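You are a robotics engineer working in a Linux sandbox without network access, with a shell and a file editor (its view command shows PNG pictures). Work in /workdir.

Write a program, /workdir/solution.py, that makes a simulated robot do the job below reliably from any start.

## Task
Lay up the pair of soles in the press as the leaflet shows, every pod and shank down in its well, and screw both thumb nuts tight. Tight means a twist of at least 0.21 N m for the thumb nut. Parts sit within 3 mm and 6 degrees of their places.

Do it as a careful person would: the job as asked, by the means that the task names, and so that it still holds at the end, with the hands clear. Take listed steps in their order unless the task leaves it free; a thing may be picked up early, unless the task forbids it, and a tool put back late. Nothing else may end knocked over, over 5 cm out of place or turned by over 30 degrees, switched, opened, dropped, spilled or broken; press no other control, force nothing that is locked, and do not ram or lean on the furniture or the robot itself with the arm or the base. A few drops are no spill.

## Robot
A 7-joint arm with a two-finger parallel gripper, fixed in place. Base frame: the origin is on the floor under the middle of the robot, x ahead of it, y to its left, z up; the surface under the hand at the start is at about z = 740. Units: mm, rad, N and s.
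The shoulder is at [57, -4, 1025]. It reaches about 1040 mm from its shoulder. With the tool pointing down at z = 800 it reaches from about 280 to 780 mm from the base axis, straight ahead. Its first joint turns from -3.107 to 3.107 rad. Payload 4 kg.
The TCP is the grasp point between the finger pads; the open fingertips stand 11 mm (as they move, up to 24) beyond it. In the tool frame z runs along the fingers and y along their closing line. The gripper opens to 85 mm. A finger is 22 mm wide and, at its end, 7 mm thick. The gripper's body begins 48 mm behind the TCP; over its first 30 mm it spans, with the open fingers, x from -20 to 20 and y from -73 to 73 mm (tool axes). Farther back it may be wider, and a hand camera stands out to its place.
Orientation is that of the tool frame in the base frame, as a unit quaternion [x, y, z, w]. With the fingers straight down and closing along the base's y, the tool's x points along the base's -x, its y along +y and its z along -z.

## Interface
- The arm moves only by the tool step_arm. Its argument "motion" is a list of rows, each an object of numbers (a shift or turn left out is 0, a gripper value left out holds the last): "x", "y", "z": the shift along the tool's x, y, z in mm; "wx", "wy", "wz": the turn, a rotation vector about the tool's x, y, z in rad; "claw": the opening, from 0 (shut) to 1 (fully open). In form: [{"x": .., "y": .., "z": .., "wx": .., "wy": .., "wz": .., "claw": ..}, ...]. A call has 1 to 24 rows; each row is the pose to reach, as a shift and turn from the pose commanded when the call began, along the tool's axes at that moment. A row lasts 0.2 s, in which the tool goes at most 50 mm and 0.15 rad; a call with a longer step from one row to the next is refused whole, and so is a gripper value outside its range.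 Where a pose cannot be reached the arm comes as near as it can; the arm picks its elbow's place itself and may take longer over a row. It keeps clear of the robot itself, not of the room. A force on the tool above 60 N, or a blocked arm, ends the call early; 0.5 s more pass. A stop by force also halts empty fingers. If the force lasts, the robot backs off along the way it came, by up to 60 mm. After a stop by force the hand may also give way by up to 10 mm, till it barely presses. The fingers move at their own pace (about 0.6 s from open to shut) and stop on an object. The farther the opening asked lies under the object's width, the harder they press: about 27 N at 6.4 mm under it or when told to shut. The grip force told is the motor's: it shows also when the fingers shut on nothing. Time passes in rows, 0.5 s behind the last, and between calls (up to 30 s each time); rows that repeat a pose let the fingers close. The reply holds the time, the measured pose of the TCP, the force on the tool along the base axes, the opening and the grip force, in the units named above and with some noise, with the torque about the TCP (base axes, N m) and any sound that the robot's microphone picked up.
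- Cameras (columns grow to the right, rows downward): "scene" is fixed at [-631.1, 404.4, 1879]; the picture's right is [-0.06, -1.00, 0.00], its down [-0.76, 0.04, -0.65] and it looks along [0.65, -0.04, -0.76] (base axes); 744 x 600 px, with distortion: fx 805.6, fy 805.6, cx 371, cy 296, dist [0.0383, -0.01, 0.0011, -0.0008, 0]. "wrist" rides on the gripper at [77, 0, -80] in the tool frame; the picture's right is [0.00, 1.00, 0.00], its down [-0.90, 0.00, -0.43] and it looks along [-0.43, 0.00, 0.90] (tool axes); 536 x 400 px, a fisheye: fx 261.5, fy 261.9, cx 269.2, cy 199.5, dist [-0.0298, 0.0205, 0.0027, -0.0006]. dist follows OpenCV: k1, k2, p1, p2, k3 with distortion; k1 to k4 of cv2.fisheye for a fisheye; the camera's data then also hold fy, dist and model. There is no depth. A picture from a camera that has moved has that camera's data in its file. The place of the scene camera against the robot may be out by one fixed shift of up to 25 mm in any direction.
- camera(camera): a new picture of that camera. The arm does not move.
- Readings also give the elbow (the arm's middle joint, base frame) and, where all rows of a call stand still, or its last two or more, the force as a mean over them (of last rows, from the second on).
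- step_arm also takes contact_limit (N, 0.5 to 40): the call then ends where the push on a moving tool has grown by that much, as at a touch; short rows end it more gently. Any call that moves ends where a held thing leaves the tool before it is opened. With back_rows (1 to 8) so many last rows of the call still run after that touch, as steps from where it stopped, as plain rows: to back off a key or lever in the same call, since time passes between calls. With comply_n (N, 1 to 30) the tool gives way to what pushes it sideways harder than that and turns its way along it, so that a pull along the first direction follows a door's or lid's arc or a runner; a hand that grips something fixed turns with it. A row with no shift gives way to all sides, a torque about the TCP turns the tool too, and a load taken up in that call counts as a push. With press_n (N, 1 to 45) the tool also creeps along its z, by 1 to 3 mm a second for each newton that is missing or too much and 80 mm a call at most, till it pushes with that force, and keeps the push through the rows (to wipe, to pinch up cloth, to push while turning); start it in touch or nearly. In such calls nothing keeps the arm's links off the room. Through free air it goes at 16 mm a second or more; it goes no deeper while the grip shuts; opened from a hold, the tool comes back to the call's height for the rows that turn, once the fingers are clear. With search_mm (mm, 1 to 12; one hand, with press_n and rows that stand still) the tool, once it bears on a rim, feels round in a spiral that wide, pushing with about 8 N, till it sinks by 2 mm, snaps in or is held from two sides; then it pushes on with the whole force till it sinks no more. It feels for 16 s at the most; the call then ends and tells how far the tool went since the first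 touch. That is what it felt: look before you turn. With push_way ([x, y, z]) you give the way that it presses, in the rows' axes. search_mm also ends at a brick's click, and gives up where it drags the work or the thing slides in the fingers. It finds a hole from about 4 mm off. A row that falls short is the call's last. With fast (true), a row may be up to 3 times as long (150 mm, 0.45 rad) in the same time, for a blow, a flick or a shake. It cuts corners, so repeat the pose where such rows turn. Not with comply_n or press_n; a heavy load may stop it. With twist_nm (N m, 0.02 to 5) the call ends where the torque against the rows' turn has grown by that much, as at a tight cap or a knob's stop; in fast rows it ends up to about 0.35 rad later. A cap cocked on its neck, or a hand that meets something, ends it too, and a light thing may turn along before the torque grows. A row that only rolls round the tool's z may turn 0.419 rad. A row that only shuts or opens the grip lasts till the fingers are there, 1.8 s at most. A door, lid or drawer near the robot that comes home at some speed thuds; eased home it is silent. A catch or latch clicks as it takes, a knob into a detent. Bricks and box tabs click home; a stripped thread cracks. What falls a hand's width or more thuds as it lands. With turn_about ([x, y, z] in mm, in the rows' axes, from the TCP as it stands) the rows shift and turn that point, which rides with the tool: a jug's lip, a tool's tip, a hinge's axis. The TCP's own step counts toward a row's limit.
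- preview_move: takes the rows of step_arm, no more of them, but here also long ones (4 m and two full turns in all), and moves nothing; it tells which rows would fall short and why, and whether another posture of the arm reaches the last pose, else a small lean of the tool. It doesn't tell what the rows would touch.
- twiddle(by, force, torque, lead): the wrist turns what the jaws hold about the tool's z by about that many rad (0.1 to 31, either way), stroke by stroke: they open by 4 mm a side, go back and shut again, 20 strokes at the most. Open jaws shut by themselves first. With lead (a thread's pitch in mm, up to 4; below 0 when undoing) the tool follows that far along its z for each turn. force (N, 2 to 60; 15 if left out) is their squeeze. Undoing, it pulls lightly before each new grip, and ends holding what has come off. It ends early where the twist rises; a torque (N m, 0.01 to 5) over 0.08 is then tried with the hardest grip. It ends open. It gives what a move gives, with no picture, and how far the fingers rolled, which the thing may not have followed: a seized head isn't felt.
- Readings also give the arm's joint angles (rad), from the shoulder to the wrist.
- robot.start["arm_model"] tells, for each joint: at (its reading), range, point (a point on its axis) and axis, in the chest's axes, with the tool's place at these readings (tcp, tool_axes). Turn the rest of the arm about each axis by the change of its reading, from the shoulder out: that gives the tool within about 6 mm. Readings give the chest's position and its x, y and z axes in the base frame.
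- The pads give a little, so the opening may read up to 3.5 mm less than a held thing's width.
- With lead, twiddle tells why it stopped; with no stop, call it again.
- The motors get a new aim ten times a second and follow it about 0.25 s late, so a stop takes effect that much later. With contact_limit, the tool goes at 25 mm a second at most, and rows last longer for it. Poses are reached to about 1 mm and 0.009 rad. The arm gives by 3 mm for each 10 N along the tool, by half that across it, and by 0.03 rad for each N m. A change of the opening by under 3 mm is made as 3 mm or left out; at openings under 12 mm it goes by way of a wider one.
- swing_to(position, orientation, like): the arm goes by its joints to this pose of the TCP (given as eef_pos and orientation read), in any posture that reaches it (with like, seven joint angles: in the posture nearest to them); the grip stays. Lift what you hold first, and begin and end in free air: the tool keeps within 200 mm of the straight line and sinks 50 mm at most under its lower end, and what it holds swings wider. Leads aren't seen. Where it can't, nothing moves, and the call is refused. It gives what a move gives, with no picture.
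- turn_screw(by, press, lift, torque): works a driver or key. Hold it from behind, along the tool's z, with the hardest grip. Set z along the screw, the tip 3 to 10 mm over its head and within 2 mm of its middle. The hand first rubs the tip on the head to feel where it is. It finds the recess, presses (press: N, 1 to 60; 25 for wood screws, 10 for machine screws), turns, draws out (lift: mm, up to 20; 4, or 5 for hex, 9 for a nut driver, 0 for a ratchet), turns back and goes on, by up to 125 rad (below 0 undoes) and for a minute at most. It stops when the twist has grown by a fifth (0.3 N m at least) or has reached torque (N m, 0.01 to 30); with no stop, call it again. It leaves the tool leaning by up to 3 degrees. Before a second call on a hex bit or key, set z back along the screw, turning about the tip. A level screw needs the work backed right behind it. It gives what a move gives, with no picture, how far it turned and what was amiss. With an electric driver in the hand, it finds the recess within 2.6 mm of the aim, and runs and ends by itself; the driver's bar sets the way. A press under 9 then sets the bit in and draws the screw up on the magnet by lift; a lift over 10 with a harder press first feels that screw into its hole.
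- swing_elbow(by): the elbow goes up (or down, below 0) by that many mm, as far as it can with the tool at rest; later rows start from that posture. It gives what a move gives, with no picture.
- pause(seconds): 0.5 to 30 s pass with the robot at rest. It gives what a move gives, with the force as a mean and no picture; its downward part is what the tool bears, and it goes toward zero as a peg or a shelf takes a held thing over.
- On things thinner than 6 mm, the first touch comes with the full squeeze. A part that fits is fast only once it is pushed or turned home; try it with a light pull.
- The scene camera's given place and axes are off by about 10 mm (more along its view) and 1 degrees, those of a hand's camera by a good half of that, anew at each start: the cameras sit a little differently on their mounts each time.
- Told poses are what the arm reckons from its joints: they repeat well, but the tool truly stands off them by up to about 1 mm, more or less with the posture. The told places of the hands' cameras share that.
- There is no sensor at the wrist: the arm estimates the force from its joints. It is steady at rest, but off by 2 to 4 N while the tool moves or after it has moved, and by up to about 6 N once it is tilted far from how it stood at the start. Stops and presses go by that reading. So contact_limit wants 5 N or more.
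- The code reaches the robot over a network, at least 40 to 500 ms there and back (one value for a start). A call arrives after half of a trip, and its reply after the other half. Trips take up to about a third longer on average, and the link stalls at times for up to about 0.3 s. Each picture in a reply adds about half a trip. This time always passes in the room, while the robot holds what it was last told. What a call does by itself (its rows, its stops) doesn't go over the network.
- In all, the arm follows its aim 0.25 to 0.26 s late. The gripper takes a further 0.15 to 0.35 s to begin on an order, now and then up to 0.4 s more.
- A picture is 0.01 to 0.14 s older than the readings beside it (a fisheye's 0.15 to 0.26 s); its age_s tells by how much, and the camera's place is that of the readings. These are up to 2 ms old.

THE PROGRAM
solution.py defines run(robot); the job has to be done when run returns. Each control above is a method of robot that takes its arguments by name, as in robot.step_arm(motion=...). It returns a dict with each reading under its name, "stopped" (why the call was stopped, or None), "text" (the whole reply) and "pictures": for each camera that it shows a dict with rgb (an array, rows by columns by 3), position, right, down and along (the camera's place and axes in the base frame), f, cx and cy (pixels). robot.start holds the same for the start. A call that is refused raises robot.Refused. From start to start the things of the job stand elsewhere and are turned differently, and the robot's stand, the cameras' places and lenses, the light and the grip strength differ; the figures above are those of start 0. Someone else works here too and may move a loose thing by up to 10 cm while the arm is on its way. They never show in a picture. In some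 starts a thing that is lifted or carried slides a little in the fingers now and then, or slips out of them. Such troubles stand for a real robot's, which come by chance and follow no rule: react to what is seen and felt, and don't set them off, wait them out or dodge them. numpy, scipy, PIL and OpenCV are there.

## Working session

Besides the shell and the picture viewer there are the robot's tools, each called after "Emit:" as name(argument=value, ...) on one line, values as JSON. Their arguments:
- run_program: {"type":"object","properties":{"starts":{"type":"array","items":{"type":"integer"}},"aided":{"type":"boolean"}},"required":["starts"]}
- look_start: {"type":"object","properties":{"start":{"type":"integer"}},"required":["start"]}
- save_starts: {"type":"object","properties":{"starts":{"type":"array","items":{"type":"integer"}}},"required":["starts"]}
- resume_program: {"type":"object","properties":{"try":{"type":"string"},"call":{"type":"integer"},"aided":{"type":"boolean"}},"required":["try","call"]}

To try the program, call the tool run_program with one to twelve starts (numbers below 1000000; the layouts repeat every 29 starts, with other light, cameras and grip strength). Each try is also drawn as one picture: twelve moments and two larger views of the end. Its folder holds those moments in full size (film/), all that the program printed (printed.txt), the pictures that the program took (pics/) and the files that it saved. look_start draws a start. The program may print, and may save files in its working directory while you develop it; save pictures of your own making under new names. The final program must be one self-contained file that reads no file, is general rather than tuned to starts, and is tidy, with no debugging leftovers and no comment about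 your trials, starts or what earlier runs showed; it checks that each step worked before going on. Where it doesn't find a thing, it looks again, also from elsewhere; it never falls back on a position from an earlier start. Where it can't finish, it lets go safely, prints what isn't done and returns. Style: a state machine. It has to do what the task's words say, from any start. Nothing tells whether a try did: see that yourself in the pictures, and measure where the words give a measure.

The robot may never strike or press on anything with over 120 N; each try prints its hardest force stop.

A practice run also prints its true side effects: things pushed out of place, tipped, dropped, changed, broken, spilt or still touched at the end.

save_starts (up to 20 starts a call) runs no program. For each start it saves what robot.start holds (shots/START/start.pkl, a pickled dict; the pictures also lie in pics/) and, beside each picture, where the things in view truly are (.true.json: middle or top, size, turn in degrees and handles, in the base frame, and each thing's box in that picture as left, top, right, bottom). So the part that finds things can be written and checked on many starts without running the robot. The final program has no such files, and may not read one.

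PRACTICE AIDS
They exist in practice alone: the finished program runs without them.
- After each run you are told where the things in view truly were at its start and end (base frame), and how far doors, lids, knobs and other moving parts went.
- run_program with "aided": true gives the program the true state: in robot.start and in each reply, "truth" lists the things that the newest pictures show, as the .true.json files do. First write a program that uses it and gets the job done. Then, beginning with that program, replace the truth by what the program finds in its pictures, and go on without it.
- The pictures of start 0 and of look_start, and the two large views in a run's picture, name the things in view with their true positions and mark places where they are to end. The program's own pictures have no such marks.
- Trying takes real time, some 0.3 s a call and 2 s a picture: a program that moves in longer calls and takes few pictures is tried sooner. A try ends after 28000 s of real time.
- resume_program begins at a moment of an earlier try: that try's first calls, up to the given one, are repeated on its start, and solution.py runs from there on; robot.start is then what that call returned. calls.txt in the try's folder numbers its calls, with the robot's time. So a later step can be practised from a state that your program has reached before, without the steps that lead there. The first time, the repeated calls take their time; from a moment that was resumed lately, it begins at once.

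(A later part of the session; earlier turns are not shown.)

```bash
cd /workdir && sed -n 1,300p src/f_job.py
```

```text
# ---------------------------------------------------------------- the job

PATIENCE = 9
SNUG, TIGHT, PROOF = 0.06, 0.3, 0.255
STATIONS = [[(-60, -340), (-240, -340), (-250, 0), (-240, 340), (-60, 340)],
            [(-170, 500), (-200, 170), (-200, -170), (-170, -500)],
            [(40, -480), (20, -220), (20, 220), (40, 480)]]


class Job:
    """The state machine: each state is a method that returns the next one, or raises a Setback."""

    def __init__(self, robot):
        self.robot = robot
        self.arm = Arm(robot)
        self.told_mount = inv(self.arm.T) @ camera_pose(robot.start['pictures']['wrist'])
        self.mount = self.told_mount
        self.white = np.ones(3)
        self.press = self.leaflet = self.table = None
        self.todo = leaflet_steps()
        self.loose, self.placed, self.setbacks = [], [], []
        self.part = self.grip = self.held = self.stretch = self.turn = None
        self.attempts, self.views = 0, []
        self.nut_holds = {}
        self.twists = [(RIGHT, SNUG), (LEFT, TIGHT), (RIGHT, TIGHT), (LEFT, PROOF), (RIGHT, PROOF), (LEFT, PROOF)]

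    def work(self, state=None):
        state = state or self.find_press
        while state:
            snapshot(self, state)  #DEV
            try:
                state = state()
            except (Setback, self.robot.Refused) as setback:
                log('!! setback in', state.__name__, str(setback)[:150])  #DEV
                self.setbacks.append(str(setback))
                state = self.recover if len(self.setbacks) < PATIENCE else self.give_up

    # seeing

    def look(self, balance=False):
        picture = self.robot.camera(camera='wrist')['pictures']['wrist']
        if balance:
            self.white = table_colour(picture)
        view = View(picture, camera_pose(picture) @ inv(self.told_mount), self.mount, self.arm.gap, self.white)
        LOOKS.append((self.arm.gap, view.tool))  #DEV
        return view

    def off_limits(self, T):
        """Whether no part can lie on the table there: under the press or the leaflet, or far out of reach."""
        x, y, _ = apply(inv(self.leaflet), T[:3, 3])
        under_press = (np.abs(apply(inv(self.press), T[:3, 3])[:2]) < (122, 133)).all()
        return under_press or (x > -15 and abs(y) < LEAFLET_WIDTH / 2 + 10 + 0.3 * x) or polar(T)[0] > 1050

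    def wanted(self):
        return [(step.kind, step.side if step.kind.sided else LEFT) for step in self.todo]

    def missing(self):
        wanted, seen = self.wanted(), [(part.kind, part.side) for part in self.loose if not part.missed]
        return [entry for entry in wanted if seen.count(entry) < wanted.count(entry)]

    def note(self, view, span=480):
        """Brings the list of loose parts up to date with a view."""
        wanted = self.wanted()
        for kind, side in dict.fromkeys(wanted):
            known = [part for part in self.loose if (part.kind, part.side) == (kind, side)]
            fits = [found for found in spot(view, kind, side, span) if not self.off_limits(found.T)]
            for part in known:
                distance = np.linalg.norm(part.T[:3, 3] - view.T[:3, 3])
                same = next((found for found in fits if apart(found.T, part.T) < 0.5 * kind.size + 4), None)
                if same:
                    fits.remove(same)
                if same and (part.missed or not part.astray):
                    if part.missed or distance < part.range + 60 or apart(same.T, part.T) > 6:
                        part.T, part.range = kind.nearest(same.T, part.T), distance
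                    part.missed = False
                elif distance < 330 and not part.astray and view.shows(apply(part.T, 1.2 * body_points(kind, side))).all():
                    part.missed = not confirm(view, part)
                    if part.missed:  #DEV
                        log('   missed', kind.name, self.show(part.T))  #DEV
            for found in fits:
                lost = [part for part in known if part.missed] if len(known) >= wanted.count((kind, side)) else []
                part = min(lost, key=lambda part: apart(part.T, found.T)) if lost else Part(kind, side, found.T)
                part.T, part.range, part.missed = found.T, np.linalg.norm(found.T[:3, 3] - view.T[:3, 3]), False
                if not lost:
                    known.append(part)
                    self.loose.append(part)
                if self.table:  #DEV
                    log('   new', kind.name, self.show(found.T), found.match, len(lost))  #DEV
            surplus = len(known) - wanted.count((kind, side))
            for part in [part for part in known if part.missed and part is not self.part][:max(surplus, 0)]:
                self.loose.remove(part)

    def show(self, T):  #DEV
        T = inv(self.press) @ T  #DEV
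        return np.r_[T[:3, 3], np.degrees(Rotation.from_matrix(T[:3, :3]).as_euler('xyz'))].round(1)  #DEV

    def gauge_hold(self, view):
        """Measures how the part lies in the fingers, where it may have slid."""
        kind = self.part.kind
        shape, guess = kind.shape(self.part.side), view.tool @ self.held
        found = fit([view], shape, guess, (3, 1, 0.4, 0.005, 0.03, 0.02 * (not kind.round)), stretch=self.stretch)
        if found.match < 0.8:
            slack = (8, 1, 0.4, 0.005, 0.03, 0) if kind.round else (8, 3, 2, 0.03, 0.1, 0.1)
            wider = fit([view], shape, guess, slack, (24, 16, 10, 7, 4, 2.5, 2), self.stretch)
            found = wider if wider.match > found.match + 0.1 else found
        change = step_of(inv(guess) @ found.T)  #DEV
        log('   in hand', change[:3], np.degrees(change[3:]), found.seen, found.match)  #DEV
        if found.match > 0.5:
            self.held = inv(view.tool) @ found.T

    # places

    def midsole(self, side):
        return next(part for part in self.placed if part.kind is MIDSOLE and part.side == side)

    def place(self, step=None):
        """Where the part of a step is to end; of the current one if none is named."""
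        step = step or self.todo[0]
        if step.kind in INSERTS:
            return self.midsole(step.side).T @ inv(flat(0, step.side * SOLE_Y, OUTSOLE.height)) @ step.place
        return self.press @ step.place

    def entry(self):
        """How far above its place the part first meets what guides it."""
        step = self.todo[0]
        return WELL_DEPTH if step.kind in INSERTS else (PIN_TOP if step.kind.sided else STUD_TOP) - step.place[2, 3]

    def tool_over(self, height):
        """The tool's pose that holds the part so high above its place."""
        return raised(self.place() @ self.turn, height) @ inv(self.held)

    def standing(self):
        """How high above its place the held part is."""
        return (self.arm.T @ self.held)[2, 3] - self.place()[2, 3]

    # moving

    def planner(self, without=None):
        return Planner(self.press, self.leaflet, [part for part in self.loose + self.placed if part is not without])

    def fly(self, T, gap=None):
        start, end = self.arm.ends(T)
        if self.leaflet is None:
            self.arm.follow(sweep([bowed(start, end)], 38), gap)
            return
        points = np.vstack([hand_points(round(opening)) for opening in (self.arm.gap, gap or self.arm.gap)])
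        headroom, step, table = 14.0, 38, None
        if self.held is not None:
            points = np.vstack([points, apply(self.held, body_points(self.part.kind, self.part.side))])
            headroom, step, table = 8 + 0.055 * self.part.kind.size, 30, self.table
        terrain = Terrain(self.press, self.leaflet, self.loose + self.placed, 14)
        self.arm.follow(sweep(route(terrain, start, end, points, headroom, table), step), gap)
        if self.arm.twisted() and wrist_bend(T)[1] > 0.6 and self.held is None:
            raise Setback('the arm has twisted itself')

    def overhead(self, x, y, z=1040, tilt=0.35):
        """A pose to look down from, over (x, y) in the press frame; it shifts a little after each setback."""
        count = len(self.setbacks)
        x, y = np.add((x, y), 30 * min(count, 1) * rotz(2.4 * count)[:2, 0])
        radius, *rest = polar(self.press @ pose(down(0, tilt), (x, y, z - PLATE)))
        return from_polar(np.clip(radius, 330, 650), *rest)

    def let_go(self):
        self.arm.grip(self.arm.gap + 8)
        self.held = None

    def choose(self, parts):
        """A part and a grip on it: one that suits the press if there is one, else one to bring it nearer with."""
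        planner = self.planner()
        parts = sorted(parts, key=lambda part: (not part.astray, apart(part.T, self.place())))
        for last, part in product((True, False), parts):
            for grip in [] if part.astray else planner.ranked(part.kind, part.side, part.T, final=True):
                return part, grip
            others = self.planner(without=part)
            for grip in (others if part.astray else planner).ranked(part.kind, part.side, part.T, final=False)[:6]:
                if others.staging(part, grip, inv(grip.T), self.table, last) is not None:
                    log('   stage with', polar(part.T @ grip.T)[3:], grip.width, last)  #DEV
                    return part, grip
        raise Setback('the hand cannot get at it')

    # states: getting to know the bench

    def find_press(self):
        for azimuth in np.radians([22, 50, -5, 80, -35]) + 0.07 * len(self.setbacks):
            self.fly(from_polar(500, azimuth, 1050, 0, 0.35))
            view = self.look(balance=True)
            for _, guess in search(view, PRINT, view.below(PLATE)):
                found = fit([view], PRINT, guess, (20, 20, 15, 0.03, 0.03, 0.1))
                if found.match > 0.78 and found.seen > 0.7:
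                    self.press = flat(*found.T[:2, 3], PLATE, yaw_of(found.T))
                    return self.gauge
        raise Setback('the press is not to be seen')

    def gauge(self):
        views, offsets = [], [np.zeros(6)]
        for x, y, z, heading, tilt in ((0, 40, 140, np.pi / 2, 0.1), (-25, 60, 115, 0, 0.2), (-70, 0, 170, 0, 0.3),
                                       (-25, -60, 115, 0, 0.2), (0, -40, 140, -np.pi / 2, 0.1)):
            self.fly(self.press @ pose(down(heading, tilt), (x, y, z)))
            views.append(self.look())
            offsets.append(step_of(inv(self.arm.T) @ views[-1].tool))
        mount, press, match = calibrate(views, self.mount, self.press)
        if match < 0.6:
            raise Setback('the views of the press do not agree')
        self.press = press
        self.mount, self.told_mount = (nudge(np.mean(offsets, axis=0)) @ T for T in (mount, self.told_mount))
        log('press', self.press[:3, 3], np.degrees(yaw_of(self.press)), 'miss', match, 'told', self.told_mount[:3, 3])  #DEV
        return self.find_leaflet

    def find_leaflet(self):
        for y in (0, -120, 120):
            self.fly(self.overhead(-40, y))
            view = self.look()
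            for _, guess in search(view, LEAFLET_FOOT, view.below(TABLE), count=40):
                local = inv(self.press) @ guess
                if 128 < local[0, 3] < 280 and abs(local[1, 3]) < 300 and abs(yaw_of(local)) < 0.45:
                    self.leaflet = guess
                    log('leaflet', self.show(guess))  #DEV
                    np.savez('calib.npz', mount=self.mount, told=self.told_mount, press=self.press, white=self.white, leaflet=guess)  #DEV
                    self.note(view)
                    return self.survey
        raise Setback('the leaflet is not to be seen')

    def survey(self):
        for stations in STATIONS:
            for x, y in stations:
                self.fly(self.overhead(x, y), STROKE)
                self.note(self.look())
                if self.table and not self.missing():
                    return self.seek
            if not self.missing():
                break
        if not self.table:
            self.table = Table(np.vstack([apply(self.press, at_height(PLATE_OUTLINE[0], 0)),
                                          *(apply(part.T, body_points(part.kind, part.side)) for part in self.loose)]))
        log('missing', [(kind.name, side) for kind, side in self.missing()], len(self.loose))  #DEV
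        return self.seek

    # states: fetching a part

    def seek(self):
        if not self.todo:
            return self.tighten
        for _ in range(3):
            parts = [part for part in self.loose if (part.kind, part.side) == self.wanted()[0]]
            self.part = min(parts, key=lambda part: (part.missed, not part.astray), default=None)
            if all(part.missed for part in parts):
                raise Setback('the part is not to be seen')
            part, grip = self.part, self.grip = self.choose([part for part in parts if not part.missed])
            log('==', str(self.todo[0]), self.show(part.T), 'r', polar(part.T)[0])  #DEV
            before = part.T
            self.fly(part.T @ grip.T @ flat(0, 0, -100), grip.opening)
            if part.astray:
                return self.pick
            self.note(self.look(), 300)
            if (not part.missed and apart(before, part.T) < 15 and abs(yaw_of(inv(before) @ part.T)) < 0.2
                    and self.planner().cost(part.T @ grip.T, grip.opening) < np.inf):
                return self.pick
        raise Setback('the part does not stay where it was seen')

    def pick(self):
        part, grip = self.part, self.grip
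        tool = part.T @ grip.T
        upward = np.array([0, 0, 1.0]) - tool[2, 1] * tool[:3, 1]
        self.arm.line(flat(*28 * upward) @ tool)
        view = self.look()
        if part.kind is NUT and len(self.views) < 6 and hub_beyond(view, part.T):
            part.T = part.T @ flat(0, 0, (2 * KNOB_MIDDLE - NUT.height) * part.astray) @ UPTURNED
            log('   hub up', self.show(part.T))  #DEV
            self.views.append(view)
            return self.seek
        if part.astray:
            self.views.append(view)
            part.T = refit(self.views, part.kind, part.side, part.T).T
            if len(self.views) < 6 and np.linalg.norm(step_of(inv(tool) @ part.T @ grip.T) / ([6] * 3 + [0.1] * 3)) > 1:
                return self.seek
        found = confirm(view, part)
        log('   confirm', self.show(part.T), found and (self.show(found.T).tolist(), round(found.match, 2).item()))  #DEV
        if not found:
            raise Setback('the part is not under the hand')
        part.T = found.T
        tool = part.T @ grip.T
        if self.arm.feel(tool, 8, step=9) and self.arm.T[2, 3] - tool[2, 3] > 2.5:
            raise Setback('the fingers came down on something')
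        self.arm.grip(grip.width - SHUT_BY)
        view = self.look()
        guess = part.T @ flat(0, 0, 0, yaw_of(inv(part.T) @ tool) * part.kind.round)
        slack = (5, 5, 0, 0, 0, 0.1 * (not part.kind.round), 0.02, 0.05)
        found = fit([view], part.kind.shape(part.side), guess, slack, (12, 7, 4, 2.5, 2))
        log('   shut', self.arm.gap, self.arm.squeeze, 'moved', step_of(inv(guess) @ found.T)[[0, 1, 5]] * [1, 1, 57.3], found.seen, found.match, found.stretch * 100, 'J', self.arm.joints[[5, 6]])  #DEV
        if not self.gripping() or (grip.final and not part.kind.round and found.match < 0.4):
            raise Setback('the fingers did not shut on the part as planned')
        self.held, self.stretch = inv(view.tool) @ found.T, found.stretch
        if found.match < (0.7 if part.kind.round else 0.4):
            self.held, self.stretch = inv(view.tool) @ guess, np.zeros(2)
            self.held[1, 3] = inv(grip.T)[1, 3]
        self.loose.remove(part)
        return self.carry if grip.final else self.set_down

    def gripping(self):
        return abs(self.arm.gap - self.grip.width) < 4
```

```bash
cd /workdir && sed -n 300,600p src/f_job.py
```

```text
        return abs(self.arm.gap - self.grip.width) < 4

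    def set_down(self):
        part = self.part
        planner = self.planner()
        spots = (planner.staging(part, self.grip, self.held, self.table, last) for last in (True, False))
        spot = next((spot for spot in spots if spot is not None), part.T)
        log('   set down at', self.show(spot))  #DEV
        self.fly(raised(spot, 25) @ letting_go(self.held))
        self.gauge_hold(self.look())
        self.arm.feel(raised(spot, -1.5) @ letting_go(self.held))
        self.let_go()
        part.T, part.range = spot, np.inf
        self.loose.append(part)
        self.arm.rise(35)
        return self.seek

    # states: putting it into the press

    def carry(self):
        kind, planner = self.part.kind, self.planner()
        turns = kind.turns()
        seated = raised(self.place(), WELL_DEPTH - 2 if kind in INSERTS else 1)
        costs = [planner.cost(seated @ turn @ inv(self.held), self.grip.width + 7, rise=30) for turn in turns]
        self.turn, self.attempts = turns[int(np.argmin(costs))], 0
        log('   goal cost', min(costs), np.degrees(yaw_of(self.turn)))  #DEV
        if min(costs) == np.inf:
            raise Setback('the part lies badly in the fingers')
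        self.fly(self.tool_over(self.entry() + 14))
        return self.align

    def align(self):
        part = self.part
        view = self.look()
        self.gauge_hold(view)
        if lean_of(self.grip.T @ self.held) > 0.12:
            raise Setback('the part has tipped in the fingers')
        if part.kind in INSERTS:
            view.hide(apply(view.tool @ self.held, [(x, y, z) for x, y in part.kind.outline[0] for z in (0, 10)]))
            base = self.midsole(self.todo[0].side)
            found = fit([view], MIDSOLE.shape(base.side), base.T, (2, 2, 0, 0, 0, 0.02), (4, 2.5, 2))
            log('   midsole', self.show(base.T)[[0, 1, 5]], self.show(found.T)[[0, 1, 5]], found.seen, found.match)  #DEV
            if found.match > 0.5:
                base.T = found.T
        self.arm.line(self.tool_over(self.entry() + 4))
        return self.seat

    def seat(self):
        kind = self.part.kind
        enough = WELL_DEPTH - 1.2 if kind in INSERTS else THREAD + 3 if kind is NUT else 2.5
        self.attempts += 1
        self.arm.feel(self.tool_over(THREAD - 2 if kind is NUT else -2))
        log('   seat', self.standing(), step_of(inv(self.place() @ self.turn) @ self.arm.T @ self.held) * [1, 1, 1, 57.3, 57.3, 57.3], self.arm.force)  #DEV
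        if self.standing() > enough and (kind in (BAR, NUT) or self.attempts > 1):
            self.arm.feel_round(3)
            log('   felt round', step_of(inv(self.place() @ self.turn) @ self.arm.T @ self.held) * [1, 1, 1, 57.3, 57.3, 57.3])  #DEV
        if not self.gripping():
            raise Setback('the part left the fingers')
        if self.standing() > enough:
            self.arm.rise(self.entry() + 14 - self.standing())
            if self.attempts > 2:
                raise Setback('the part does not go in')
            return self.align
        if kind is NUT:
            self.nut_holds[self.todo[0].side] = raised(self.arm.T, -self.standing())
            self.part.T, self.held = raised(self.place(), THREAD), None
            self.loose.append(self.part)
            return self.run_down
        self.release()
        return self.tamp if kind in INSERTS else self.check

    def release(self):
        """Lets go in the press; until it is checked, the part counts as a loose one that lies there."""
        self.let_go()
        self.part.T = self.place() @ self.turn
        self.loose.append(self.part)

    def tamp(self):
        """Presses a pod or shank down with the shut fingers, and feels whether it is flush."""
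        flush = raised(self.place(), WELL_DEPTH + tip_reach(0))
        flush[:3, :3] = down(yaw_of(self.arm.aim))
        self.arm.rise(14)
        self.arm.line(raised(flush, 12), 0)
        self.arm.feel(raised(flush, -3), step=3)
        if self.arm.T[2, 3] > flush[2, 3] + 1.8:
            self.arm.feel_round(2)
        log('   tamp', self.arm.T[2, 3] - flush[2, 3])  #DEV
        if self.arm.T[2, 3] > flush[2, 3] + 1.8:
            raise Setback('the part stands proud of its well')
        return self.check

    def check(self):
        """Looks whether the part lies in its place."""
        part, place = self.part, self.place() @ self.turn
        self.arm.rise(35 if part.kind is NUT else 60, 45 if part.kind.size < 60 else None)
        view = self.look()
        if part.kind in INSERTS:
            there = fills_well(view, part.kind, place)
        else:
            slack = (1, 1, 4, 0, 0, 0) if part.kind is NUT else (3, 3, 0, 0, 0, 0.03)
            found = fit([view], part.kind.shape(part.side), place, slack)
            log('   lies', step_of(inv(place) @ found.T)[[0, 1, 2, 5]] * [1, 1, 1, 57.3], found.seen, found.match)  #DEV
            least, leeway = (0.4, 4.5) if part.kind is NUT else (0.55, 3.0)
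            there = found.match > least and np.linalg.norm((found.T - place)[:3, 3]) < leeway
            place = found.T if part.kind.sided else place
        if not there:
            raise Setback('the part does not show in its place')
        part.T = place
        return self.tick_off

    def tick_off(self):
        self.loose.remove(self.part)
        self.placed.append(self.part)
        self.todo.pop(0)
        self.setbacks.clear()
        self.part, self.views = None, []
        if len(self.placed) >= STOP:  #DEV
            return None  #DEV
        return self.seek

    # states: the nuts

    def run_down(self):
        """Screws a nut on until it is just short of the bar, which would otherwise be levered up."""
        nut, hold = self.part, self.nut_holds[self.todo[0].side]
        for turn in range(8):
            height = nut.T[2, 3] - self.place()[2, 3]
            if height < 1.1:
                return self.check
            if turn:
                self.arm.line(pose(self.arm.aim[:3, :3], raised(hold, height)[:3, 3]))
            turned, _ = self.arm.twiddle(min((height - 0.7) / LEAD, 12), SNUG)
            nut.T = raised(nut.T, -turned * LEAD)
        raise Setback('the nut does not run on its thread')

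    def reach_nut(self, hold):
        self.fly(raised(hold, 35), 44)
        self.look()  #DEV
        if self.arm.feel(hold, 8, step=9) and self.arm.T[2, 3] > hold[2, 3] + 3:
            raise Setback('the fingers came down on a nut')

    def tighten(self):
        """Tightens the nuts by turns, until neither gives any more."""
        side, torque = self.twists[0]
        self.reach_nut(self.nut_holds[side])
        turned, reached = self.arm.twiddle(8, torque)
        self.arm.rise(35)
        if not reached:
            self.twists[0] = side, min(torque, PROOF)
            raise Setback('a nut does not come tight')
        self.twists.pop(0)
        settled = torque == PROOF and turned < 0.5 and len(self.twists) < 3
        return self.tighten if self.twists and not settled else self.finish

    # states: when something went wrong, and the end

    def recover(self):
        """Gets the hand empty and clear, then goes on by looking."""
        part = self.part
        if self.table is None:
            return self.find_press if self.leaflet is None else self.survey
        if self.held is not None and not self.gripping():
            lost, self.held = self.arm.T @ self.held, None
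            log('   lost at', self.show(lost), self.arm.gap)  #DEV
            part.T = flat(*lost[:2, 3], TABLE, yaw_of(lost))
            self.loose.append(part)
        if self.held is None:
            self.withdraw()
        if self.arm.twisted():
            self.arm.unwind()
        if self.held is not None:
            return self.set_down
        if part is None:
            return self.survey if self.todo else self.tighten
        part.missed = True
        return self.hunt

    def withdraw(self):
        if self.arm.gap > 3:
            self.let_go()
        self.arm.rise(max(TABLE + 190 - self.arm.T[2, 3], 5))

    def viewpoint(self, T, roll):
        """A free pose from which the camera sees T, rolled about the tool's axis."""
        distance, azimuth = polar(T)[:2]
        planner = self.planner()
        for radius in np.clip(distance - np.arange(0, 200, 30), 290, 630):
            tool = from_polar(radius, azimuth, TABLE + 210, 0, np.arctan2(distance - radius, 300)) @ flat(0, 0, 0, roll)
            if planner.wide.headroom(tool, hand_points(STROKE)) > 20:
                break
        return tool

    def hunt(self):
        """Looks for a part from three sides round where it was last, be it on the table or on other things."""
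        part, self.views, repeats = self.part, [], max(len(self.setbacks) - 1, 0)
        aside = flat(*40 * min(repeats, 2) * rotz(2.4 * repeats)[:2, 0], 0)
        for roll in np.array([0, 1.3, -1.3]) + 0.3 * np.sin(2.4 * repeats):
            self.fly(self.viewpoint(aside @ part.T, roll), STROKE)
            self.views.append(self.look())
            self.note(self.views[-1])
            if not repeats and not part.missed and self.planner(without=part).lies_free(part):
                return self.seek
        others = [other for other in self.loose + self.placed if other.kind is part.kind and other is not part]
        strays = [found for found in spot_astray(self.views, part.kind, part.side, part.T, 130 + 40 * min(repeats, 2))
                  if all(apart(found.T, other.T) > 8 for other in others)]
        log('   astray at' if strays else '   not found', *[(self.show(f.T).tolist(), round(f.match, 2).item()) for f in strays[:2]])  #DEV
        part.T, part.missed = strays[0].T if strays else part.T, not strays
        for step in self.todo:
            if step.kind is part.kind and self.went_in(part, self.place(step)):
                self.todo.remove(step)
                self.todo.insert(0, step)
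                part.missed, self.turn = False, np.eye(4)
                return self.remount if part.kind is NUT else self.revisit
        return self.seek if strays else self.survey

    def went_in(self, part, place):
        """Whether a part that was hunted for sits in this well or on this stud."""
        if part.kind is NUT:
            return not part.missed and apart(part.T, place) < 9 and part.T[2, 3] > place[2, 3] - 5
        if part.kind in INSERTS and part.missed:
            return all(fills_well(view, part.kind, place) for view in self.views)
        return part.kind in INSERTS and np.linalg.norm((part.T - place)[:3, 3]) < 8.5

    def remount(self):
        """Takes up screwing a nut that turned out to sit on its stud."""
        height = np.clip(self.part.T[2, 3] - self.place()[2, 3], 0, THREAD)
        self.part.T, planner = raised(self.place(), height), self.planner()
        holds = [self.place() @ grip.T for grip in grips(NUT, LEFT) if grip.final]
        hold = self.nut_holds[self.todo[0].side] = min(holds, key=lambda tool: planner.cost(tool, 44, rise=30))
        self.reach_nut(raised(hold, height))
        return self.run_down

    def revisit(self):
        """Goes over a well whose part turned out to lie in it."""
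        self.part.T = self.place()
        planner, point = self.planner(), raised(self.place(), WELL_DEPTH + tip_reach(0) + 3)[:3, 3]
        tool = min((pose(down(heading), point) for heading in np.radians(range(0, 360, 15))),
                   key=lambda tool: planner.cost(tool, 0, rise=30))
        self.fly(raised(tool, 10), 0)
        return self.tamp

    def finish(self):
        self.fly(self.overhead(-60, 0))
        self.look()  #DEV
        print('Done: the soles are laid up and both nuts are tight.')

    def give_up(self):
        try:
            if self.held is not None and self.gripping():
                self.set_down()
        except (Setback, self.robot.Refused):
            pass
        try:
            self.withdraw()
        except (Setback, self.robot.Refused):
            pass
        undone = [str(step) for step in self.todo] + ['tightening the nuts']
        print(f'Stopped, as {self.setbacks[-1]}. Not done: {", ".join(undone)}.')


def run(robot):
    Job(robot).work()
```

```bash
cd /workdir && cat src/c_vision.py
```

```text
# ---------------------------------------------------------------- vision

DIRECTIONS = 24


def tip_reach(gap):
    """How far the fingertips stand beyond the TCP at this opening."""
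    return np.sqrt(57.5 ** 2 - (min(gap, 85) / 2 - 5.5) ** 2) - 33.0


def hand_blocks(gap):
    """One half of the gripper as (half thickness along x, convex profile in y and z) in the tool frame."""
    y, tip = gap / 2, tip_reach(gap)
    return [(11.0, [(y, tip), (y + 7.8, tip), (y + 9.5, tip - 20), (y + 13, tip - 38), (y, tip - 38)]),
            (13.5, [(y + 2, tip - 38), (y + 13, tip - 38), (y + 31, tip - 48), (y + 32, tip - 58), (y + 2, tip - 52)]),
            (13.5, [(y + 32, tip - 50), (y + 19, tip - 50), (30, -90), (y / 4 + 61, -90)]),
            (19.5, [(y + 2, tip - 43), (y + 8, tip - 39), (y + 14, tip - 46), (18, -80), (7, -75)]),
            (18.0, [(0, -53), (18, -53), (38, -75), (0, -90)]),
            (30.0, [(0, -72), (30, -72), (38, -90), (0, -90)])]


def sample(image, uv, how=cv2.INTER_LINEAR):
    return cv2.remap(image, *np.moveaxis(uv.astype(np.float32), -1, 0).copy(), how)


def camera_pose(picture):
    U, _, V = np.linalg.svd(np.array([picture['right'], picture['down'], picture['along']], float).T)
    return pose(U @ V, picture['position'])


def table_colour(picture):
    """The commonest bright colour in a picture of the table; it serves as white."""
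    logs = np.log(cv2.GaussianBlur(picture['rgb'][:230].astype(np.float32), (0, 0), 1.5) + 4)
    a, b, light = logs[..., 0] - logs[..., 1], logs[..., 2] - logs[..., 1], logs.mean(2)
    lit = light > np.percentile(light, 90) - 0.6
    counts, edges_a, edges_b = np.histogram2d(a[lit], b[lit], bins=60, range=[[-0.2, 0.4], [-0.45, 0.15]])
    i, j = np.unravel_index(cv2.GaussianBlur(counts, (0, 0), 1.5).argmax(), counts.shape)
    near = lit & (np.hypot(a - edges_a[i], b - edges_b[j]) < 0.04)
    return np.exp([np.median(a[near]), 0, np.median(b[near])])


class Fisheye:
    def __init__(self, picture):
        self.focal = np.array([picture['f'], picture['fy']])
        self.centre = np.array([picture['cx'], picture['cy']])
        self.terms = np.r_[picture['dist'][3::-1], 1.0]

    def project(self, points):
        radius = np.hypot(points[..., 0], points[..., 1]) + 1e-9
        angle = np.arctan2(radius, points[..., 2])
        gain = angle * np.polyval(self.terms, angle ** 2) / radius
        return points[..., :2] * gain[..., None] * self.focal + self.centre

    def rays(self, uv):
        xy = (uv - self.centre) / self.focal
        angle = bent = np.linalg.norm(xy, axis=-1, keepdims=True) + 1e-12
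        for _ in range(6):
            angle = bent / np.polyval(self.terms, angle ** 2)
        return np.concatenate([xy / bent * np.sin(angle), np.cos(angle)], axis=-1)


class View:
    """A white-balanced wrist picture with its pose and a mask of the pixels that nothing hides."""

    def __init__(self, picture, tool, mount, gap, white):
        self.lens = Fisheye(picture)
        self.tool = tool
        self.borders = {}
        self.T = tool @ mount
        self.rgb = (picture['rgb'] / white).astype(np.float32)
        logs = np.log(cv2.GaussianBlur(self.rgb, (0, 0), 0.7) + 6)
        self.a, self.b = logs[..., 0] - logs[..., 1], logs[..., 2] - logs[..., 1]
        self.light = np.log(self.rgb.mean(2) + 6)
        usual = cv2.medianBlur(np.clip(self.rgb.mean(2), 0, 255).astype(np.uint8), 61).astype(np.float32)
        self.glare = np.clip(logs.min(2) - np.log(usual + 6) - 0.05, 0, 0.3)
        self.clear = np.zeros(self.light.shape, np.uint8)
        cv2.circle(self.clear, self.lens.centre.astype(int), int(self.lens.focal[0] * 1.07), 1, -1)
        self.clear[:3] = self.clear[-3:] = self.clear[:, :3] = self.clear[:, -3:] = 0
        for side in (1, -1):
            for half, profile in hand_blocks(gap):
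                self.hide(apply(tool, [(x, side * y, z) for x in (-half, half) for y, z in profile]))

    def hide(self, corners):
        """Masks the convex body with these corners."""
        uv = self.pixels(np.linspace(corners[:, None], corners[None], 4).reshape(-1, 3))
        hull = cv2.convexHull(uv.round().astype(np.int32))
        cv2.fillConvexPoly(self.clear, hull, 0)
        cv2.polylines(self.clear, [hull], True, 0, 3)

    def pixels(self, points):
        return self.lens.project(apply(inv(self.T), points))

    def shows(self, points):
        uv = self.pixels(points)
        return sample(self.clear, uv.reshape(len(uv), -1, 2), cv2.INTER_NEAREST).reshape(uv.shape[:-1]) > 0

    def below(self, z):
        return flat(*self.T[:2, 3], z)

    def ground(self, uv, plane, height):
        """Where the rays of these pixels meet a height above the plane, in its frame."""
        T = inv(plane) @ self.T
        rays = self.lens.rays(uv) @ T[:3, :3].T
        return T[:2, 3] + rays[:, :2] * (height - T[2, 3]) / np.minimum(rays[:, 2:], -1e-3)

    def tone(self, colour):
        """An image in which things of this colour are bright."""
        a, b = self.a, self.b
        if colour == 'blue':
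            return 0.6 * (b - a)
        if colour == 'wood':
            return 1.5 * (a - b)
        if colour == 'yellow':
            return 1.5 * (1 - np.exp(b)) + self.glare
        if colour == 'red':
            return a - 0.3 * np.abs(b) + self.glare
        if colour == 'green':
            return -a - 0.6 * b + self.glare
        if colour == 'white':
            return self.light + np.where(b - a < 0.2, 3 * (b - a), 0.8 - (b - a))
        return -self.light

    def edge_pixels(self, colour):
        if colour not in self.borders:
            self.borders[colour] = self.find_edge_pixels(colour)
        return self.borders[colour]

    def find_edge_pixels(self, colour):
        """Pixels on the borders of a colour (or on printed lines), with outward directions and strengths up to 100."""
        if colour == 'print':
            image = cv2.GaussianBlur(self.light, (0, 0), 0.8)
            xx, yy, xy = (cv2.Sobel(image, cv2.CV_32F, *order) / 4 for order in ((2, 0), (0, 2), (1, 1)))
            strength, angle = 1.5 * (xx + yy + np.hypot(xx - yy, 2 * xy)), np.arctan2(2 * xy, xx - yy) / 2
        else:
            image = cv2.GaussianBlur(self.tone(colour), (0, 0), 0.8)
            x, y = (cv2.Sobel(image, cv2.CV_32F, *order) / -8 for order in ((1, 0), (0, 1)))
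            strength, angle = np.hypot(x, y), np.arctan2(y, x)
        out = np.dstack([np.cos(angle), np.sin(angle)])
        uv = np.dstack(np.indices(image.shape)[::-1]).astype(float)
        keep = (strength > 0.02) & (self.clear > 0)
        keep &= (strength >= sample(strength, uv + out)) & (strength >= sample(strength, uv - out))
        return uv[keep], out[keep], (100 * ramp(strength[keep], 0.0, 0.045)).astype(np.uint8)

    def colours(self, points):
        """(a, b, light) at those of the points that show; one row of NaN if none does."""
        uv = self.pixels(points)[self.shows(points)][None]
        if uv.size == 0:
            return np.full((1, 3), np.nan)
        return np.column_stack([sample(image, uv)[0] for image in (self.a, self.b, self.light)])


@dataclass(eq=False)
class Edges:
    """For each point of a shape: where it lies, the edge found across it in the picture, and how far off that is."""
    points: np.ndarray
    uv: np.ndarray
    out: np.ndarray
    off: np.ndarray
    found: np.ndarray
    seen: np.ndarray

    def misses(self, lens, in_camera):
        return ((lens.project(apply(in_camera, self.points)) - self.uv) * self.out).sum(1)[self.found]


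def trace(view, shape, T, reach):
    """Looks for the shape's edges within reach pixels of where the pose puts them."""
    in_camera = inv(view.T) @ T
    points = shape.points.copy()
    sight = np.linalg.inv(in_camera)[:3, 3] - points
    lower = ((sight * shape.normals).sum(1) > 0) == (sight[:, 2] > -shape.drop / 2)
    points[:, 2] -= shape.drop * lower
    outward = shape.normals + np.outer((shape.drop > 0) * (0.5 - lower), [0, 0, 1.0])
    uv, ahead, outside = (view.lens.project(apply(in_camera, points + step))
                          for step in (0, np.cross([0, 0, 1.0], shape.normals), outward))
    along = (ahead - uv) / np.linalg.norm(ahead - uv, axis=1)[:, None]
    out = np.c_[along[:, 1], -along[:, 0]]
    out *= np.sign(((outside - uv) * out).sum(1) + 1e-9)[:, None]
    steps = np.arange(-np.ceil(reach) - 3, np.ceil(reach) + 3.1, 0.5)
    strip = uv[:, None] + out[:, None] * steps[:, None]

    def slope(image, order=1):
        profile = sum(sample(image, strip + k * along[:, None], cv2.INTER_CUBIC) for k in (-1, 0, 1)) / 3
        return gaussian_filter1d(profile, 1.7, axis=1, order=order)

    score = np.where((shape.sort == LINE)[:, None], 8 * slope(view.light, 2), 3 * slope(view.light))
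    sharpness = score.copy()
    wall = shape.sort == WALL
    if wall.any():
        score[wall] = -2 * slope(view.tone(shape.colour))[wall]
        sharpness[wall] = np.linalg.norm(slope(view.rgb)[wall], axis=2)
    free = cv2.erode(sample(view.clear, strip, cv2.INTER_NEAREST), np.ones((1, 5), np.uint8)) > 0
    liking = np.minimum(score, 0.096 + 0.2 * score) * np.exp(-0.5 * (steps / reach) ** 2) * free
    liking[:, 1:-1] *= (score[:, 1:-1] >= score[:, :-2]) & (score[:, 1:-1] >= score[:, 2:])
    rows = np.arange(len(points))
    best = liking[:, 6:-6].argmax(1) + 6
    seen = free[:, len(steps) // 2]
    found = (score[rows, best] > 0.022) & (liking[rows, best] > 0) & seen
    brightening, window = slope(view.light), np.arange(-6, 6)
    nearest = np.where(wall & (brightening[rows, best - 2] < -0.03), -6, -3)
    farthest = np.where(wall & (brightening[rows, best + 2] > 0.03), 5, 3)
    allowed = (nearest[:, None] <= window) & (window <= farthest[:, None])
    sharpest = window[np.where(allowed, sharpness[rows[:, None], best[:, None] + window], -1).argmax(1)]
    peaked = (nearest < sharpest) & (sharpest < farthest)
    rough, best = steps[best], best + sharpest * peaked
    low, mid, high = (np.where(peaked, sharpness[rows, best + k], score[rows, best + k]) for k in (-1, 0, 1))
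    shift = steps[best] + 0.25 * np.clip((low - high) / np.minimum(low - 2 * mid + high, -1e-9), -1, 1)
    return Edges(points, uv + out * shift[:, None], out, np.minimum(np.abs(shift), np.abs(rough)), found, seen)


def settle(misses, z, scales):
    """Robust least squares on pixel misses, with a unit Gaussian prior on the unknowns z."""
    start = misses(z)
    J = np.array([(misses(z + 1e-4 * axis) - start) / 1e-4 for axis in np.eye(len(z))]).T
    for scale in scales:
        miss = misses(z)
        weight = (1 + (miss / scale) ** 2) ** -1.5
        z = z - np.linalg.solve(J.T @ (J * weight[:, None]) + np.eye(len(z)), J.T @ (weight * miss) + z)
    return z


@dataclass(eq=False)
class Fit:
    T: np.ndarray
    seen: float
    match: float
    stretch: np.ndarray


def grade(views, shape, T):
    """The share of the shape that is in view, and the share of that which lies on edges."""
    traced = [trace(view, shape, T, 2) for view in views]
    seen = np.array([edges.seen for edges in traced])
    hits = np.array([edges.found & (edges.off < 1) for edges in traced])
    outline = shape.sort == shape.sort[0]
    return seen.mean(), max(hits.sum() / max(seen.sum(), 1), hits[:, outline].sum() / max(seen[:, outline].sum(), 1))


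def fit(views, shape, guess, slack, reaches=(7, 4, 2.5, 2), stretch=(0, 0)):
    """Moves the shape onto its edges.

    The slack tells how freely it shifts along and turns about its own axes, and, if it has two more
    entries, how freely it stretches along x and y, as soft things do in the grip.
    """
    axes = np.eye(8)[:len(slack)] * np.array(slack)[:, None]
    axes = axes[axes.any(1)]

    def placed(z):
        step = z @ axes
        return guess @ nudge(step) @ np.diag([*(1 + step[6:] + stretch), 1, 1])

    z = np.zeros(len(axes))
    for reach in reaches:
        traced = [(view, trace(view, shape, placed(z), reach)) for view in views]

        def misses(z):
            return np.concatenate([edges.misses(view.lens, inv(view.T) @ placed(z)) for view, edges in traced])

        z = settle(misses, z, np.geomspace(reach / 2, max(reach / 6, 0.4), 5))
    return Fit(guess @ nudge(z @ axes), *grade(views, shape, placed(z)), (z @ axes)[6:] + stretch)


def search(view, shape, plane, symmetry=1, count=6, span=480):
    """(score, pose) of where the shape, lying in the plane near its origin, agrees with the picture's edges."""
    size = np.abs(shape.points[:, :2]).max()
    cell = 4.0 if size > 60 else 2.0
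    rim = int(size * 1.3 / cell) + 2
    n = int(2 * span / cell)
    corner = -span - rim * cell
    uv, out, strength = view.edge_pixels(shape.colour)
    votes = np.zeros((DIRECTIONS, n + 2 * rim, n + 2 * rim), np.uint8)
    top, foot = shape.points[0, 2], shape.points[0, 2] - shape.drop[0]
    on_top = view.ground(uv, plane, top)
    normals = (view.ground(uv + out[:, ::-1] * [0.5, -0.5], plane, top) - on_top)[:, ::-1] * [1, -1]
    facing = (((inv(plane) @ view.T)[:2, 3] - on_top) * normals).sum(1) > 0
    cells = ((view.ground(uv, plane, np.where(facing, foot, top)[:, None]) - corner) / cell).round().astype(int)
    bins = (np.arctan2(normals[:, 1], normals[:, 0]) / (2 * np.pi) * DIRECTIONS).round().astype(int)
    inside = ((cells >= 0) & (cells < n + 2 * rim)).all(1)
    for turn in (0, DIRECTIONS // 2) if shape.colour == 'print' else (0,):
        np.maximum.at(votes, ((bins[inside] + turn) % DIRECTIONS, *cells[inside].T), strength[inside])
    votes = np.maximum(votes, maximum_filter(votes, 3, mode='wrap') // 5 * 4)
    grid = np.dstack([*np.indices(votes.shape[1:]) * cell + corner, np.full(votes.shape[1:], top)])
    votes[:, ~view.shows(apply(plane, grid))] = 35
    chosen = np.flatnonzero(shape.sort == shape.sort[0])
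    chosen = chosen[::max(1, len(chosen) // 44)]
    best, best_yaw = np.zeros((n, n), np.uint16), np.zeros((n, n))
    for yaw in np.arange(0, 2 * np.pi / symmetry, 1.4 * cell / size) if symmetry else [0.0]:
        offsets = (shape.points[chosen] @ rotz(yaw).T / cell).round().astype(int) + rim
        ways = (np.arctan2(shape.normals[chosen, 1], shape.normals[chosen, 0]) + yaw) / (2 * np.pi) * DIRECTIONS
        total = np.zeros((n, n), np.uint16)
        for (i, j, _), way in zip(offsets, ways.round().astype(int) % DIRECTIONS):
            total += votes[way, i:i + n, j:j + n]
        best_yaw[total > best] = yaw
        np.maximum(best, total, out=best)
    guesses = []
    while len(guesses) < count and best.max() > 50 * len(chosen):
        i, j = np.unravel_index(best.argmax(), best.shape)
        guesses.append((int(best.max()), plane @ flat(i * cell - span, j * cell - span, 0, best_yaw[i, j])))
        best[max(i - 5, 0):i + 6, max(j - 5, 0):j + 7] = 0
    return guesses


def has_colour(view, kind, side, T):
    """Whether what lies just inside the outline has the colour of this kind of part."""
    points, normals = (array * [1, side] for array in kind.outline)
    a, b, light = np.median(view.colours(apply(T, at_height(points - 4 * normals, kind.wall[0]))), axis=0)
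    around = np.median(view.colours(apply(T, at_height(points + 10 * normals, 0)))[:, 2])
    return {'dark': abs(a) < 0.12 and -0.08 < b < 0.3 and light < around - 0.03,
            'dark or brass': abs(a) < 0.14 and -0.3 < b < 0.3 and light < around - 0.03,
            'white': abs(a) < 0.1 and 0.01 < b < 0.25 and light > around - 0.05,
            'blue': b - a > 0.45,
            'wood': 0.05 < a < 0.32 and -0.45 < b < -0.08,
            'yellow': b < -0.1 and -0.1 < a < -0.45 * b,
            'red': a > 0.14 and abs(b) < 0.6 * a,
            'green': a < -0.1 and b < 0.03}[kind.colour]


def on_table(view, kind, side, T):
    """Whether bare table shows round the outline."""
    points, normals = (array * [1, side] for array in kind.outline)
    around = view.colours(apply(T, at_height(points + 10 * normals, 0)))
    return np.mean(np.hypot(around[:, 0], around[:, 1]) < 0.055) > 0.35


def locate(view, kind, side, guess, marked=False, reaches=(5, 3, 2)):
    """The fit of a part that lies close to the guess and in the same plane."""
    return fit([view], kind.shape(side, marked), guess, (30, 30, 0, 0, 0, 0.5 * (not kind.round)), reaches)


def confirm(view, part):
    """The fit of a part that still lies where it was seen, or None."""
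    found = locate(view, part.kind, part.side, part.T, True, (7, 4, 2.5, 2))
    least = 0.45 if (part.kind.round or part.astray) and has_colour(view, part.kind, part.side, found.T) else 0.7
    return found if found.seen > 0.4 and found.match > least and apart(found.T, part.T) < 8 else None


def fills_well(view, kind, place):
    """Whether the midsole's blue is covered all over the middle of a well."""
    colours = view.colours(apply(place, at_height(np.vstack([kind.outline[0] * share for share in (0.3, 0.65)]), 10)))
    return np.mean(colours[:, 1] < 0.45) > 0.85


def hub_beyond(view, T):
    """Whether a nut that was taken to lie at T has its brass hub on the other side."""
    here, beyond = (np.mean(view.colours(apply(T, at_height(circle(0, 0, 7, 24)[0], z)))[:, 1] < -0.5) for z in (2.5, 17))
    return beyond > max(here, 0.25)


def spot(view, kind, side, span=480):
    """The fits of all parts of a kind that lie on the table in this view, best first."""
    guesses = search(view, kind.shape(side, marked=False), view.below(TABLE), kind.symmetry, 4 if kind.sided else 12, span)
    fits = [locate(view, kind, side, guess) for _, guess in guesses]
    seen, match = (0.65, 0.84) if kind.sided else (0.88, 0.75)
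    fits = [f for f in fits if f.seen >= seen and f.match > match
            and has_colour(view, kind, side, f.T) and on_table(view, kind, side, f.T)]
    fits.sort(key=lambda f: -f.match)
    return [f for k, f in enumerate(fits) if all(apart(f.T, better.T) > kind.size for better in fits[:k])]


def refit(views, kind, side, guess, reaches=(4, 2.5, 2)):
    """The fit of a part at any height and slant; it counts as level, or as on the table, where that fits as well."""
    shape, spin = kind.shape(side, marked=kind.size > 60), 0.2 * (not kind.round)
    best = fit(views, shape, guess, (15, 15, 15, 0.2, 0.2, spin), reaches)
    x, y, z = apply(best.T, [0, 0, kind.height / 2]) - [0, 0, kind.height / 2]
    if lean_of(best.T) * kind.size < 10:
        level = flat(x, y, TABLE if z < TABLE + 3 else z, yaw_of(best.T))
        found = fit(views, shape, level, (15, 15, 15 * (z >= TABLE + 3), 0, 0, spin), (2.5, 2))
        best = found if found.match > best.match - 0.06 else best
    return best


def spot_astray(views, kind, side, near, span):
    """The fits of parts of a kind that lie near a pose at any height and slant, best first."""
    shape, small = kind.shape(side, marked=False), kind.size < 60
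    rings = [(0, 1), (0.28, 6), (0.56, 10), (0.85, 12)] + [(1.2, 12), (np.pi / 2, 12)] * small
    planes = [pose(rotv([tilt * np.cos(way), tilt * np.sin(way), 0]), (*near[:2, 3], z))
              for z in np.arange(TABLE + 10, PLATE + STUD_TOP, 24)
              for tilt, count in rings for way in np.arange(count) * 2 * np.pi / count]
    slack, fits = (15, 15, 15, 0.2, 0.2, 0.2 * (not kind.round)), []
    for view in views:
        guesses = [guess for plane in planes for guess in search(view, shape, plane, kind.symmetry, 5 if small else 2, span)]
        for guess in [near] + [guess for _, guess in sorted(guesses, key=lambda guess: -guess[0])[:40]]:
            first = fit([view], shape, guess, slack, (7, 4))
            if first.match > 0.5 and has_colour(view, kind, side, first.T):
                fits.append(refit(views, kind, side, first.T, (12, 9, 6, 4, 2.5, 2)))
    fits = [found for found in fits if found.seen > 0.5 and found.match > 0.55
            and apply(found.T, body_points(kind, side))[:, 2].min() > TABLE - 7
            and any(has_colour(view, kind, side, found.T) for view in views)]
    return sorted(fits, key=lambda found: -found.match)


def calibrate(views, mount, press):
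    """Finds where the camera truly sits on the hand, and the press, from views of the printed outlines.

    The views are put right; the third result is the match of the one that agrees least.
    """
    slack = np.r_[[10] * 3, [0.02] * 3, 30, 30, 0.1, np.tile([0.15] * 3 + [0.0003] * 3, len(views))]

    def poses(z):
        x = z * slack
        return mount @ nudge(x[:6]), press @ flat(x[6], x[7], 0, x[8]), x[9:].reshape(-1, 6)

    def misses(z):
        camera, plate, errors = poses(z)
        return np.concatenate([edges.misses(view.lens, inv(view.tool @ nudge(error) @ camera) @ plate)
                               for view, edges, error in zip(views, traced, errors)])

    z = np.zeros(len(slack))
    for _ in range(2):
        fits = [fit([view], PRINT, poses(z)[1], (20, 20, 15, 0.03, 0.03, 0.05), (20, 12, 7, 4, 2.5, 2)) for view in views]
        traced = [trace(view, PRINT, found.T, 2) for view, found in zip(views, fits)]
        for scales in ((30, 10, 5), (3, 1.5, 1), (0.7, 0.5, 0.5)):
            z = settle(misses, z, scales)
        for view in views:
            view.T = view.tool @ poses(z)[0]
    return *poses(z)[:2], min(grade([view], PRINT, poses(z)[1])[1] for view in views)
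```

```bash
cd /workdir && cut -c1-220 runs/034_start2/log.txt | head -90; cat dev/flip.py
```

```text
  1    missed thumb nut [ -12.5 -149.9  -12.     0.     0.   -17.9]
  1    new thumb nut [   2.6 -231.3  -12.     0.     0.   -44.8] 1. 1
  1 == thumb nut (right) [   2.6 -231.3  -12.     0.     0.   -44.8] r 613.12
  3    hub up [   0.5 -233.6    3.   180.     0.   -44.8]
  3    stage with [1.22 1.01 0.  ] 29.7 True
  3 == thumb nut (right) [   0.5 -233.6    3.   180.     0.   -44.8] r 612.12
  4    confirm [   1.8 -232.3    5.9 -175.9    0.2  -44.8] ([2.0, -232.3, 5.9, -175.9, 0.2, -44.8], 1.0)
  5    shut 29.1 34.9 moved [-0.19  0.63  0.  ] 0.79 0.94 [-0.53 -0.9 ] J [0.81 1.8 ]
  5    set down at [ -19.8 -211.7  -12.     0.     0.  -104.9]
  6    in hand [ 0.88 -0.11  0.  ] [ 0.    0.14 -0.  ] 0.78 0.67
  6 == thumb nut (right) [ -19.8 -211.7  -12.     0.     0.  -104.9] r 585.
  7    missed thumb nut [ -19.8 -211.7  -12.     0.     0.  -104.9]
  7 !! setback in seek the part is not to be seen
  8    missed thumb nut [ -19.8 -211.7  -12.     0.     0.  -104.9]
  9    missed thumb nut [ -19.8 -211.7  -12.     0.     0.  -104.9]
 10    missed thumb nut [ -19.8 -211.7  -12.     0.     0.  -104.9]
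 10    astray at ([-26.3, -215.8, 2.4, -88.5, -30.1, -15.7], 0.89) ([-26.3, -215.8, 2.4, -88.5, -29.9, -15.7], 0.89)
 10    stage with [-1.42 -0.58  0.  ] 29.7 True
 10 == thumb nut (right) [ -26.3 -215.8    2.4  -88.5  -30.1  -15.7] r 580.53
 11    confirm [ -26.9 -215.6    3.1  -89.   -30.1  -15.8] ([-27.2, -215.5, 3.2, -89.0, -30.1, -15.8], 1.0)
 12    shut 29.1 34.8 moved [ 0.81 -0.13  0.  ] 0.79 0.91 [-0.24 -1.91] J [ 1.28 -0.84]
 12    set down at [ -19.6 -282.4  -12.     0.     0.    61. ]
 12    off by [ -2.28 -14.99  10.41   0.66   0.06   0.85]  of reach, approached as far as the arm can: row 13 (row 13: joint 6 at its end (1 is at the shoulder); short by 1.0 mm and 0.052 rad)
joints allow a turn about the tool's z of: [2.443, -3.665]
chest position: [-0.1, 0.1, 1024.8]
chest axes: [[1.0, 0.0001, 0.0], [-0.0001, 1.0, 0.0], [0.0, 0.0, 1.0]]
 12    off by [ -2.12 -14.87  10.15   0.66   0.06   0.85] 45.0]
out of reach, approached as far as the arm can: row 2 (row 2: joint 6 at its end (1 is at the shoulder); short by 2.0 mm and 0.122 rad)
joints allow a turn about the tool's z of: [2.443, -3.665]
chest position: [-0.1, 0.1, 1024.8]
chest axes: [[1.0, 0.0, 0.0], [0.0, 1.0, 0.0], [0.0, 0.0, 1.0]]
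 12 !! setback in set_down the arm fell short
 12    set down at [ -19.6 -282.4  -12.     0.     0.    61. ]
 12    off by [ 22.8  -29.24   0.56   1.33   0.09   1.6 ] 40.0]
out of reach, approached as far as the arm can: row 2 (row 2: joint 6 at its end (1 is at the shoulder); short by 2.0 mm and 0.105 rad)
joints allow a turn about the tool's z of: [2.443, -3.665]
chest position: [-0.1, 0.1, 1024.8]
chest axes: [[1.0, 0.0, 0.0], [0.0, 1.0, 0.0], [0.0, 0.0, 1.0]]
 12 !! setback in set_down the arm fell short
 12    set down at [ -19.6 -282.4  -12.     0.     0.    61. ]
 12    off by [ 24.63 -29.06  -1.28   1.37   0.09   1.65] 41.1]
out of reach, approached as far as the arm can: row 2 (row 2: joint 6 at its end (1 is at the shoulder); short by 2.0 mm and 0.105 rad)
joints allow a turn about the tool's z of: [2.443, -3.665]
chest position: [-0.1, 0.1, 1024.8]
chest axes: [[1.0, 0.0, 0.0], [0.0, 1.0, 0.0], [0.0, 0.0, 1.0]]
 12 !! setback in set_down the arm fell short
 12    set down at [ -19.6 -282.4  -12.     0.     0.    61. ]
 12    off by [ 24.91 -29.34  -1.11   1.36   0.09   1.64] 40.7]
out of reach, approached as far as the arm can: row 2 (row 2: joint 6 at its end (1 is at the shoulder); short by 2.0 mm and 0.105 rad)
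joints allow a turn about the tool's z of: [2.443, -3.665]
chest position: [-0.1, 0.1, 1024.8]
chest axes: [[1.0, 0.0, 0.0], [0.0, 1.0, 0.0], [0.0, 0.0, 1.0]]
 12 !! setback in set_down the arm fell short
 12    set down at [ -19.6 -282.4  -12.     0.     0.    61. ]
 12    off by [ 24.88 -31.01  -0.4    1.36   0.09   1.63] 41.9]
out of reach, approached as far as the arm can: row 2 (row 2: joint 6 at its end (1 is at the shoulder); short by 3.0 mm and 0.105 rad)
joints allow a turn about the tool's z of: [2.443, -3.665]
chest position: [-0.1, 0.1, 1024.8]
chest axes: [[1.0, 0.0, 0.0], [0.0, 1.0, 0.0], [0.0, 0.0, 1.0]]
 12 !! setback in set_down the arm fell short
 12    set down at [ -19.6 -282.4  -12.     0.     0.    61. ]
 12    off by [ 12.42 -29.55   6.11   1.1    0.1    1.37] 43.1]
out of reach, approached as far as the arm can: row 6 (row 6: joint 6 at its end (1 is at the shoulder); short by 3.0 mm and 0.105 rad)
joints allow a turn about the tool's z of: [2.443, -3.665]
chest position: [-0.1, 0.1, 1024.8]
chest axes: [[1.0, 0.0, 0.0], [0.0, 1.0, 0.0], [0.0, 0.0, 1.0]]
 12 !! setback in set_down the arm fell short
 12    set down at [ -19.6 -282.4  -12.     0.     0.    61. ]
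 12    off by [ 24.11 -31.67  -0.74   1.34   0.1    1.61] 44.1]
out of reach, approached as far as the arm can: row 2 (row 2: joint 6 at its end (1 is at the shoulder); short by 3.0 mm and 0.087 rad)
joints allow a turn about the tool's z of: [2.443, -3.491]
chest position: [-0.1, 0.1, 1024.8]
chest axes: [[1.0, 0.0, 0.0], [0.0, 1.0, 0.0], [0.0, 0.0, 1.0]]
 12 !! setback in set_down the arm fell short
 12    set down at [ -19.6 -282.4  -12.     0.     0.    61. ]
 12    off by [ 23.32 -33.2   -1.52   1.33   0.1    1.6 ] 48.0]
out of reach, approached as far as the arm can: row 2 (row 2: joint 6 at its end (1 is at the shoulder); short by 3.0 mm and 0.087 rad)
joints allow a turn about the tool's z of: [2.443, -3.491]
chest position: [-0.1, 0.1, 1024.8]
chest axes: [[1.0, 0.0, 0.0], [0.0, 1.0, 0.0], [0.0, 0.0, 1.0]]

# ---- practice only: tip an upright nut over on purpose a few times
_choose, _letting_go, _set_down, TIPS, TIPPING = Job.choose, letting_go, Job.set_down, [3], [False]
def choose(self, parts):
    part, grip = _choose(self, parts)
    TIPPING[0] = False
    if part.kind is NUT and grip.final and TIPS[0]:
        steep = [g for g in self.planner().ranked(NUT, LEFT, part.T, False) if 0.5 < -g.T[2, 2] < 0.55]
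        if steep: grip, TIPPING[0] = steep[0], True
    return part, grip
def letting_go(held):
    if TIPPING[0]: return pose(down(0, (-0.77, -0.55, -0.87)[TIPS[0] - 1]), (0, 0, NUT.size + (4, 0.5, 17)[TIPS[0] - 1])) @ flat(*-apply(held, [0, 0, KNOB_MIDDLE]))
    return _letting_go(held)
def set_down(self):
    state = _set_down(self)
    if TIPPING[0]: TIPS[0] -= 1; TIPPING[0] = False; log('   TIPPED'); self.views = []
    return state
Job.choose, Job.set_down = choose, set_down
```

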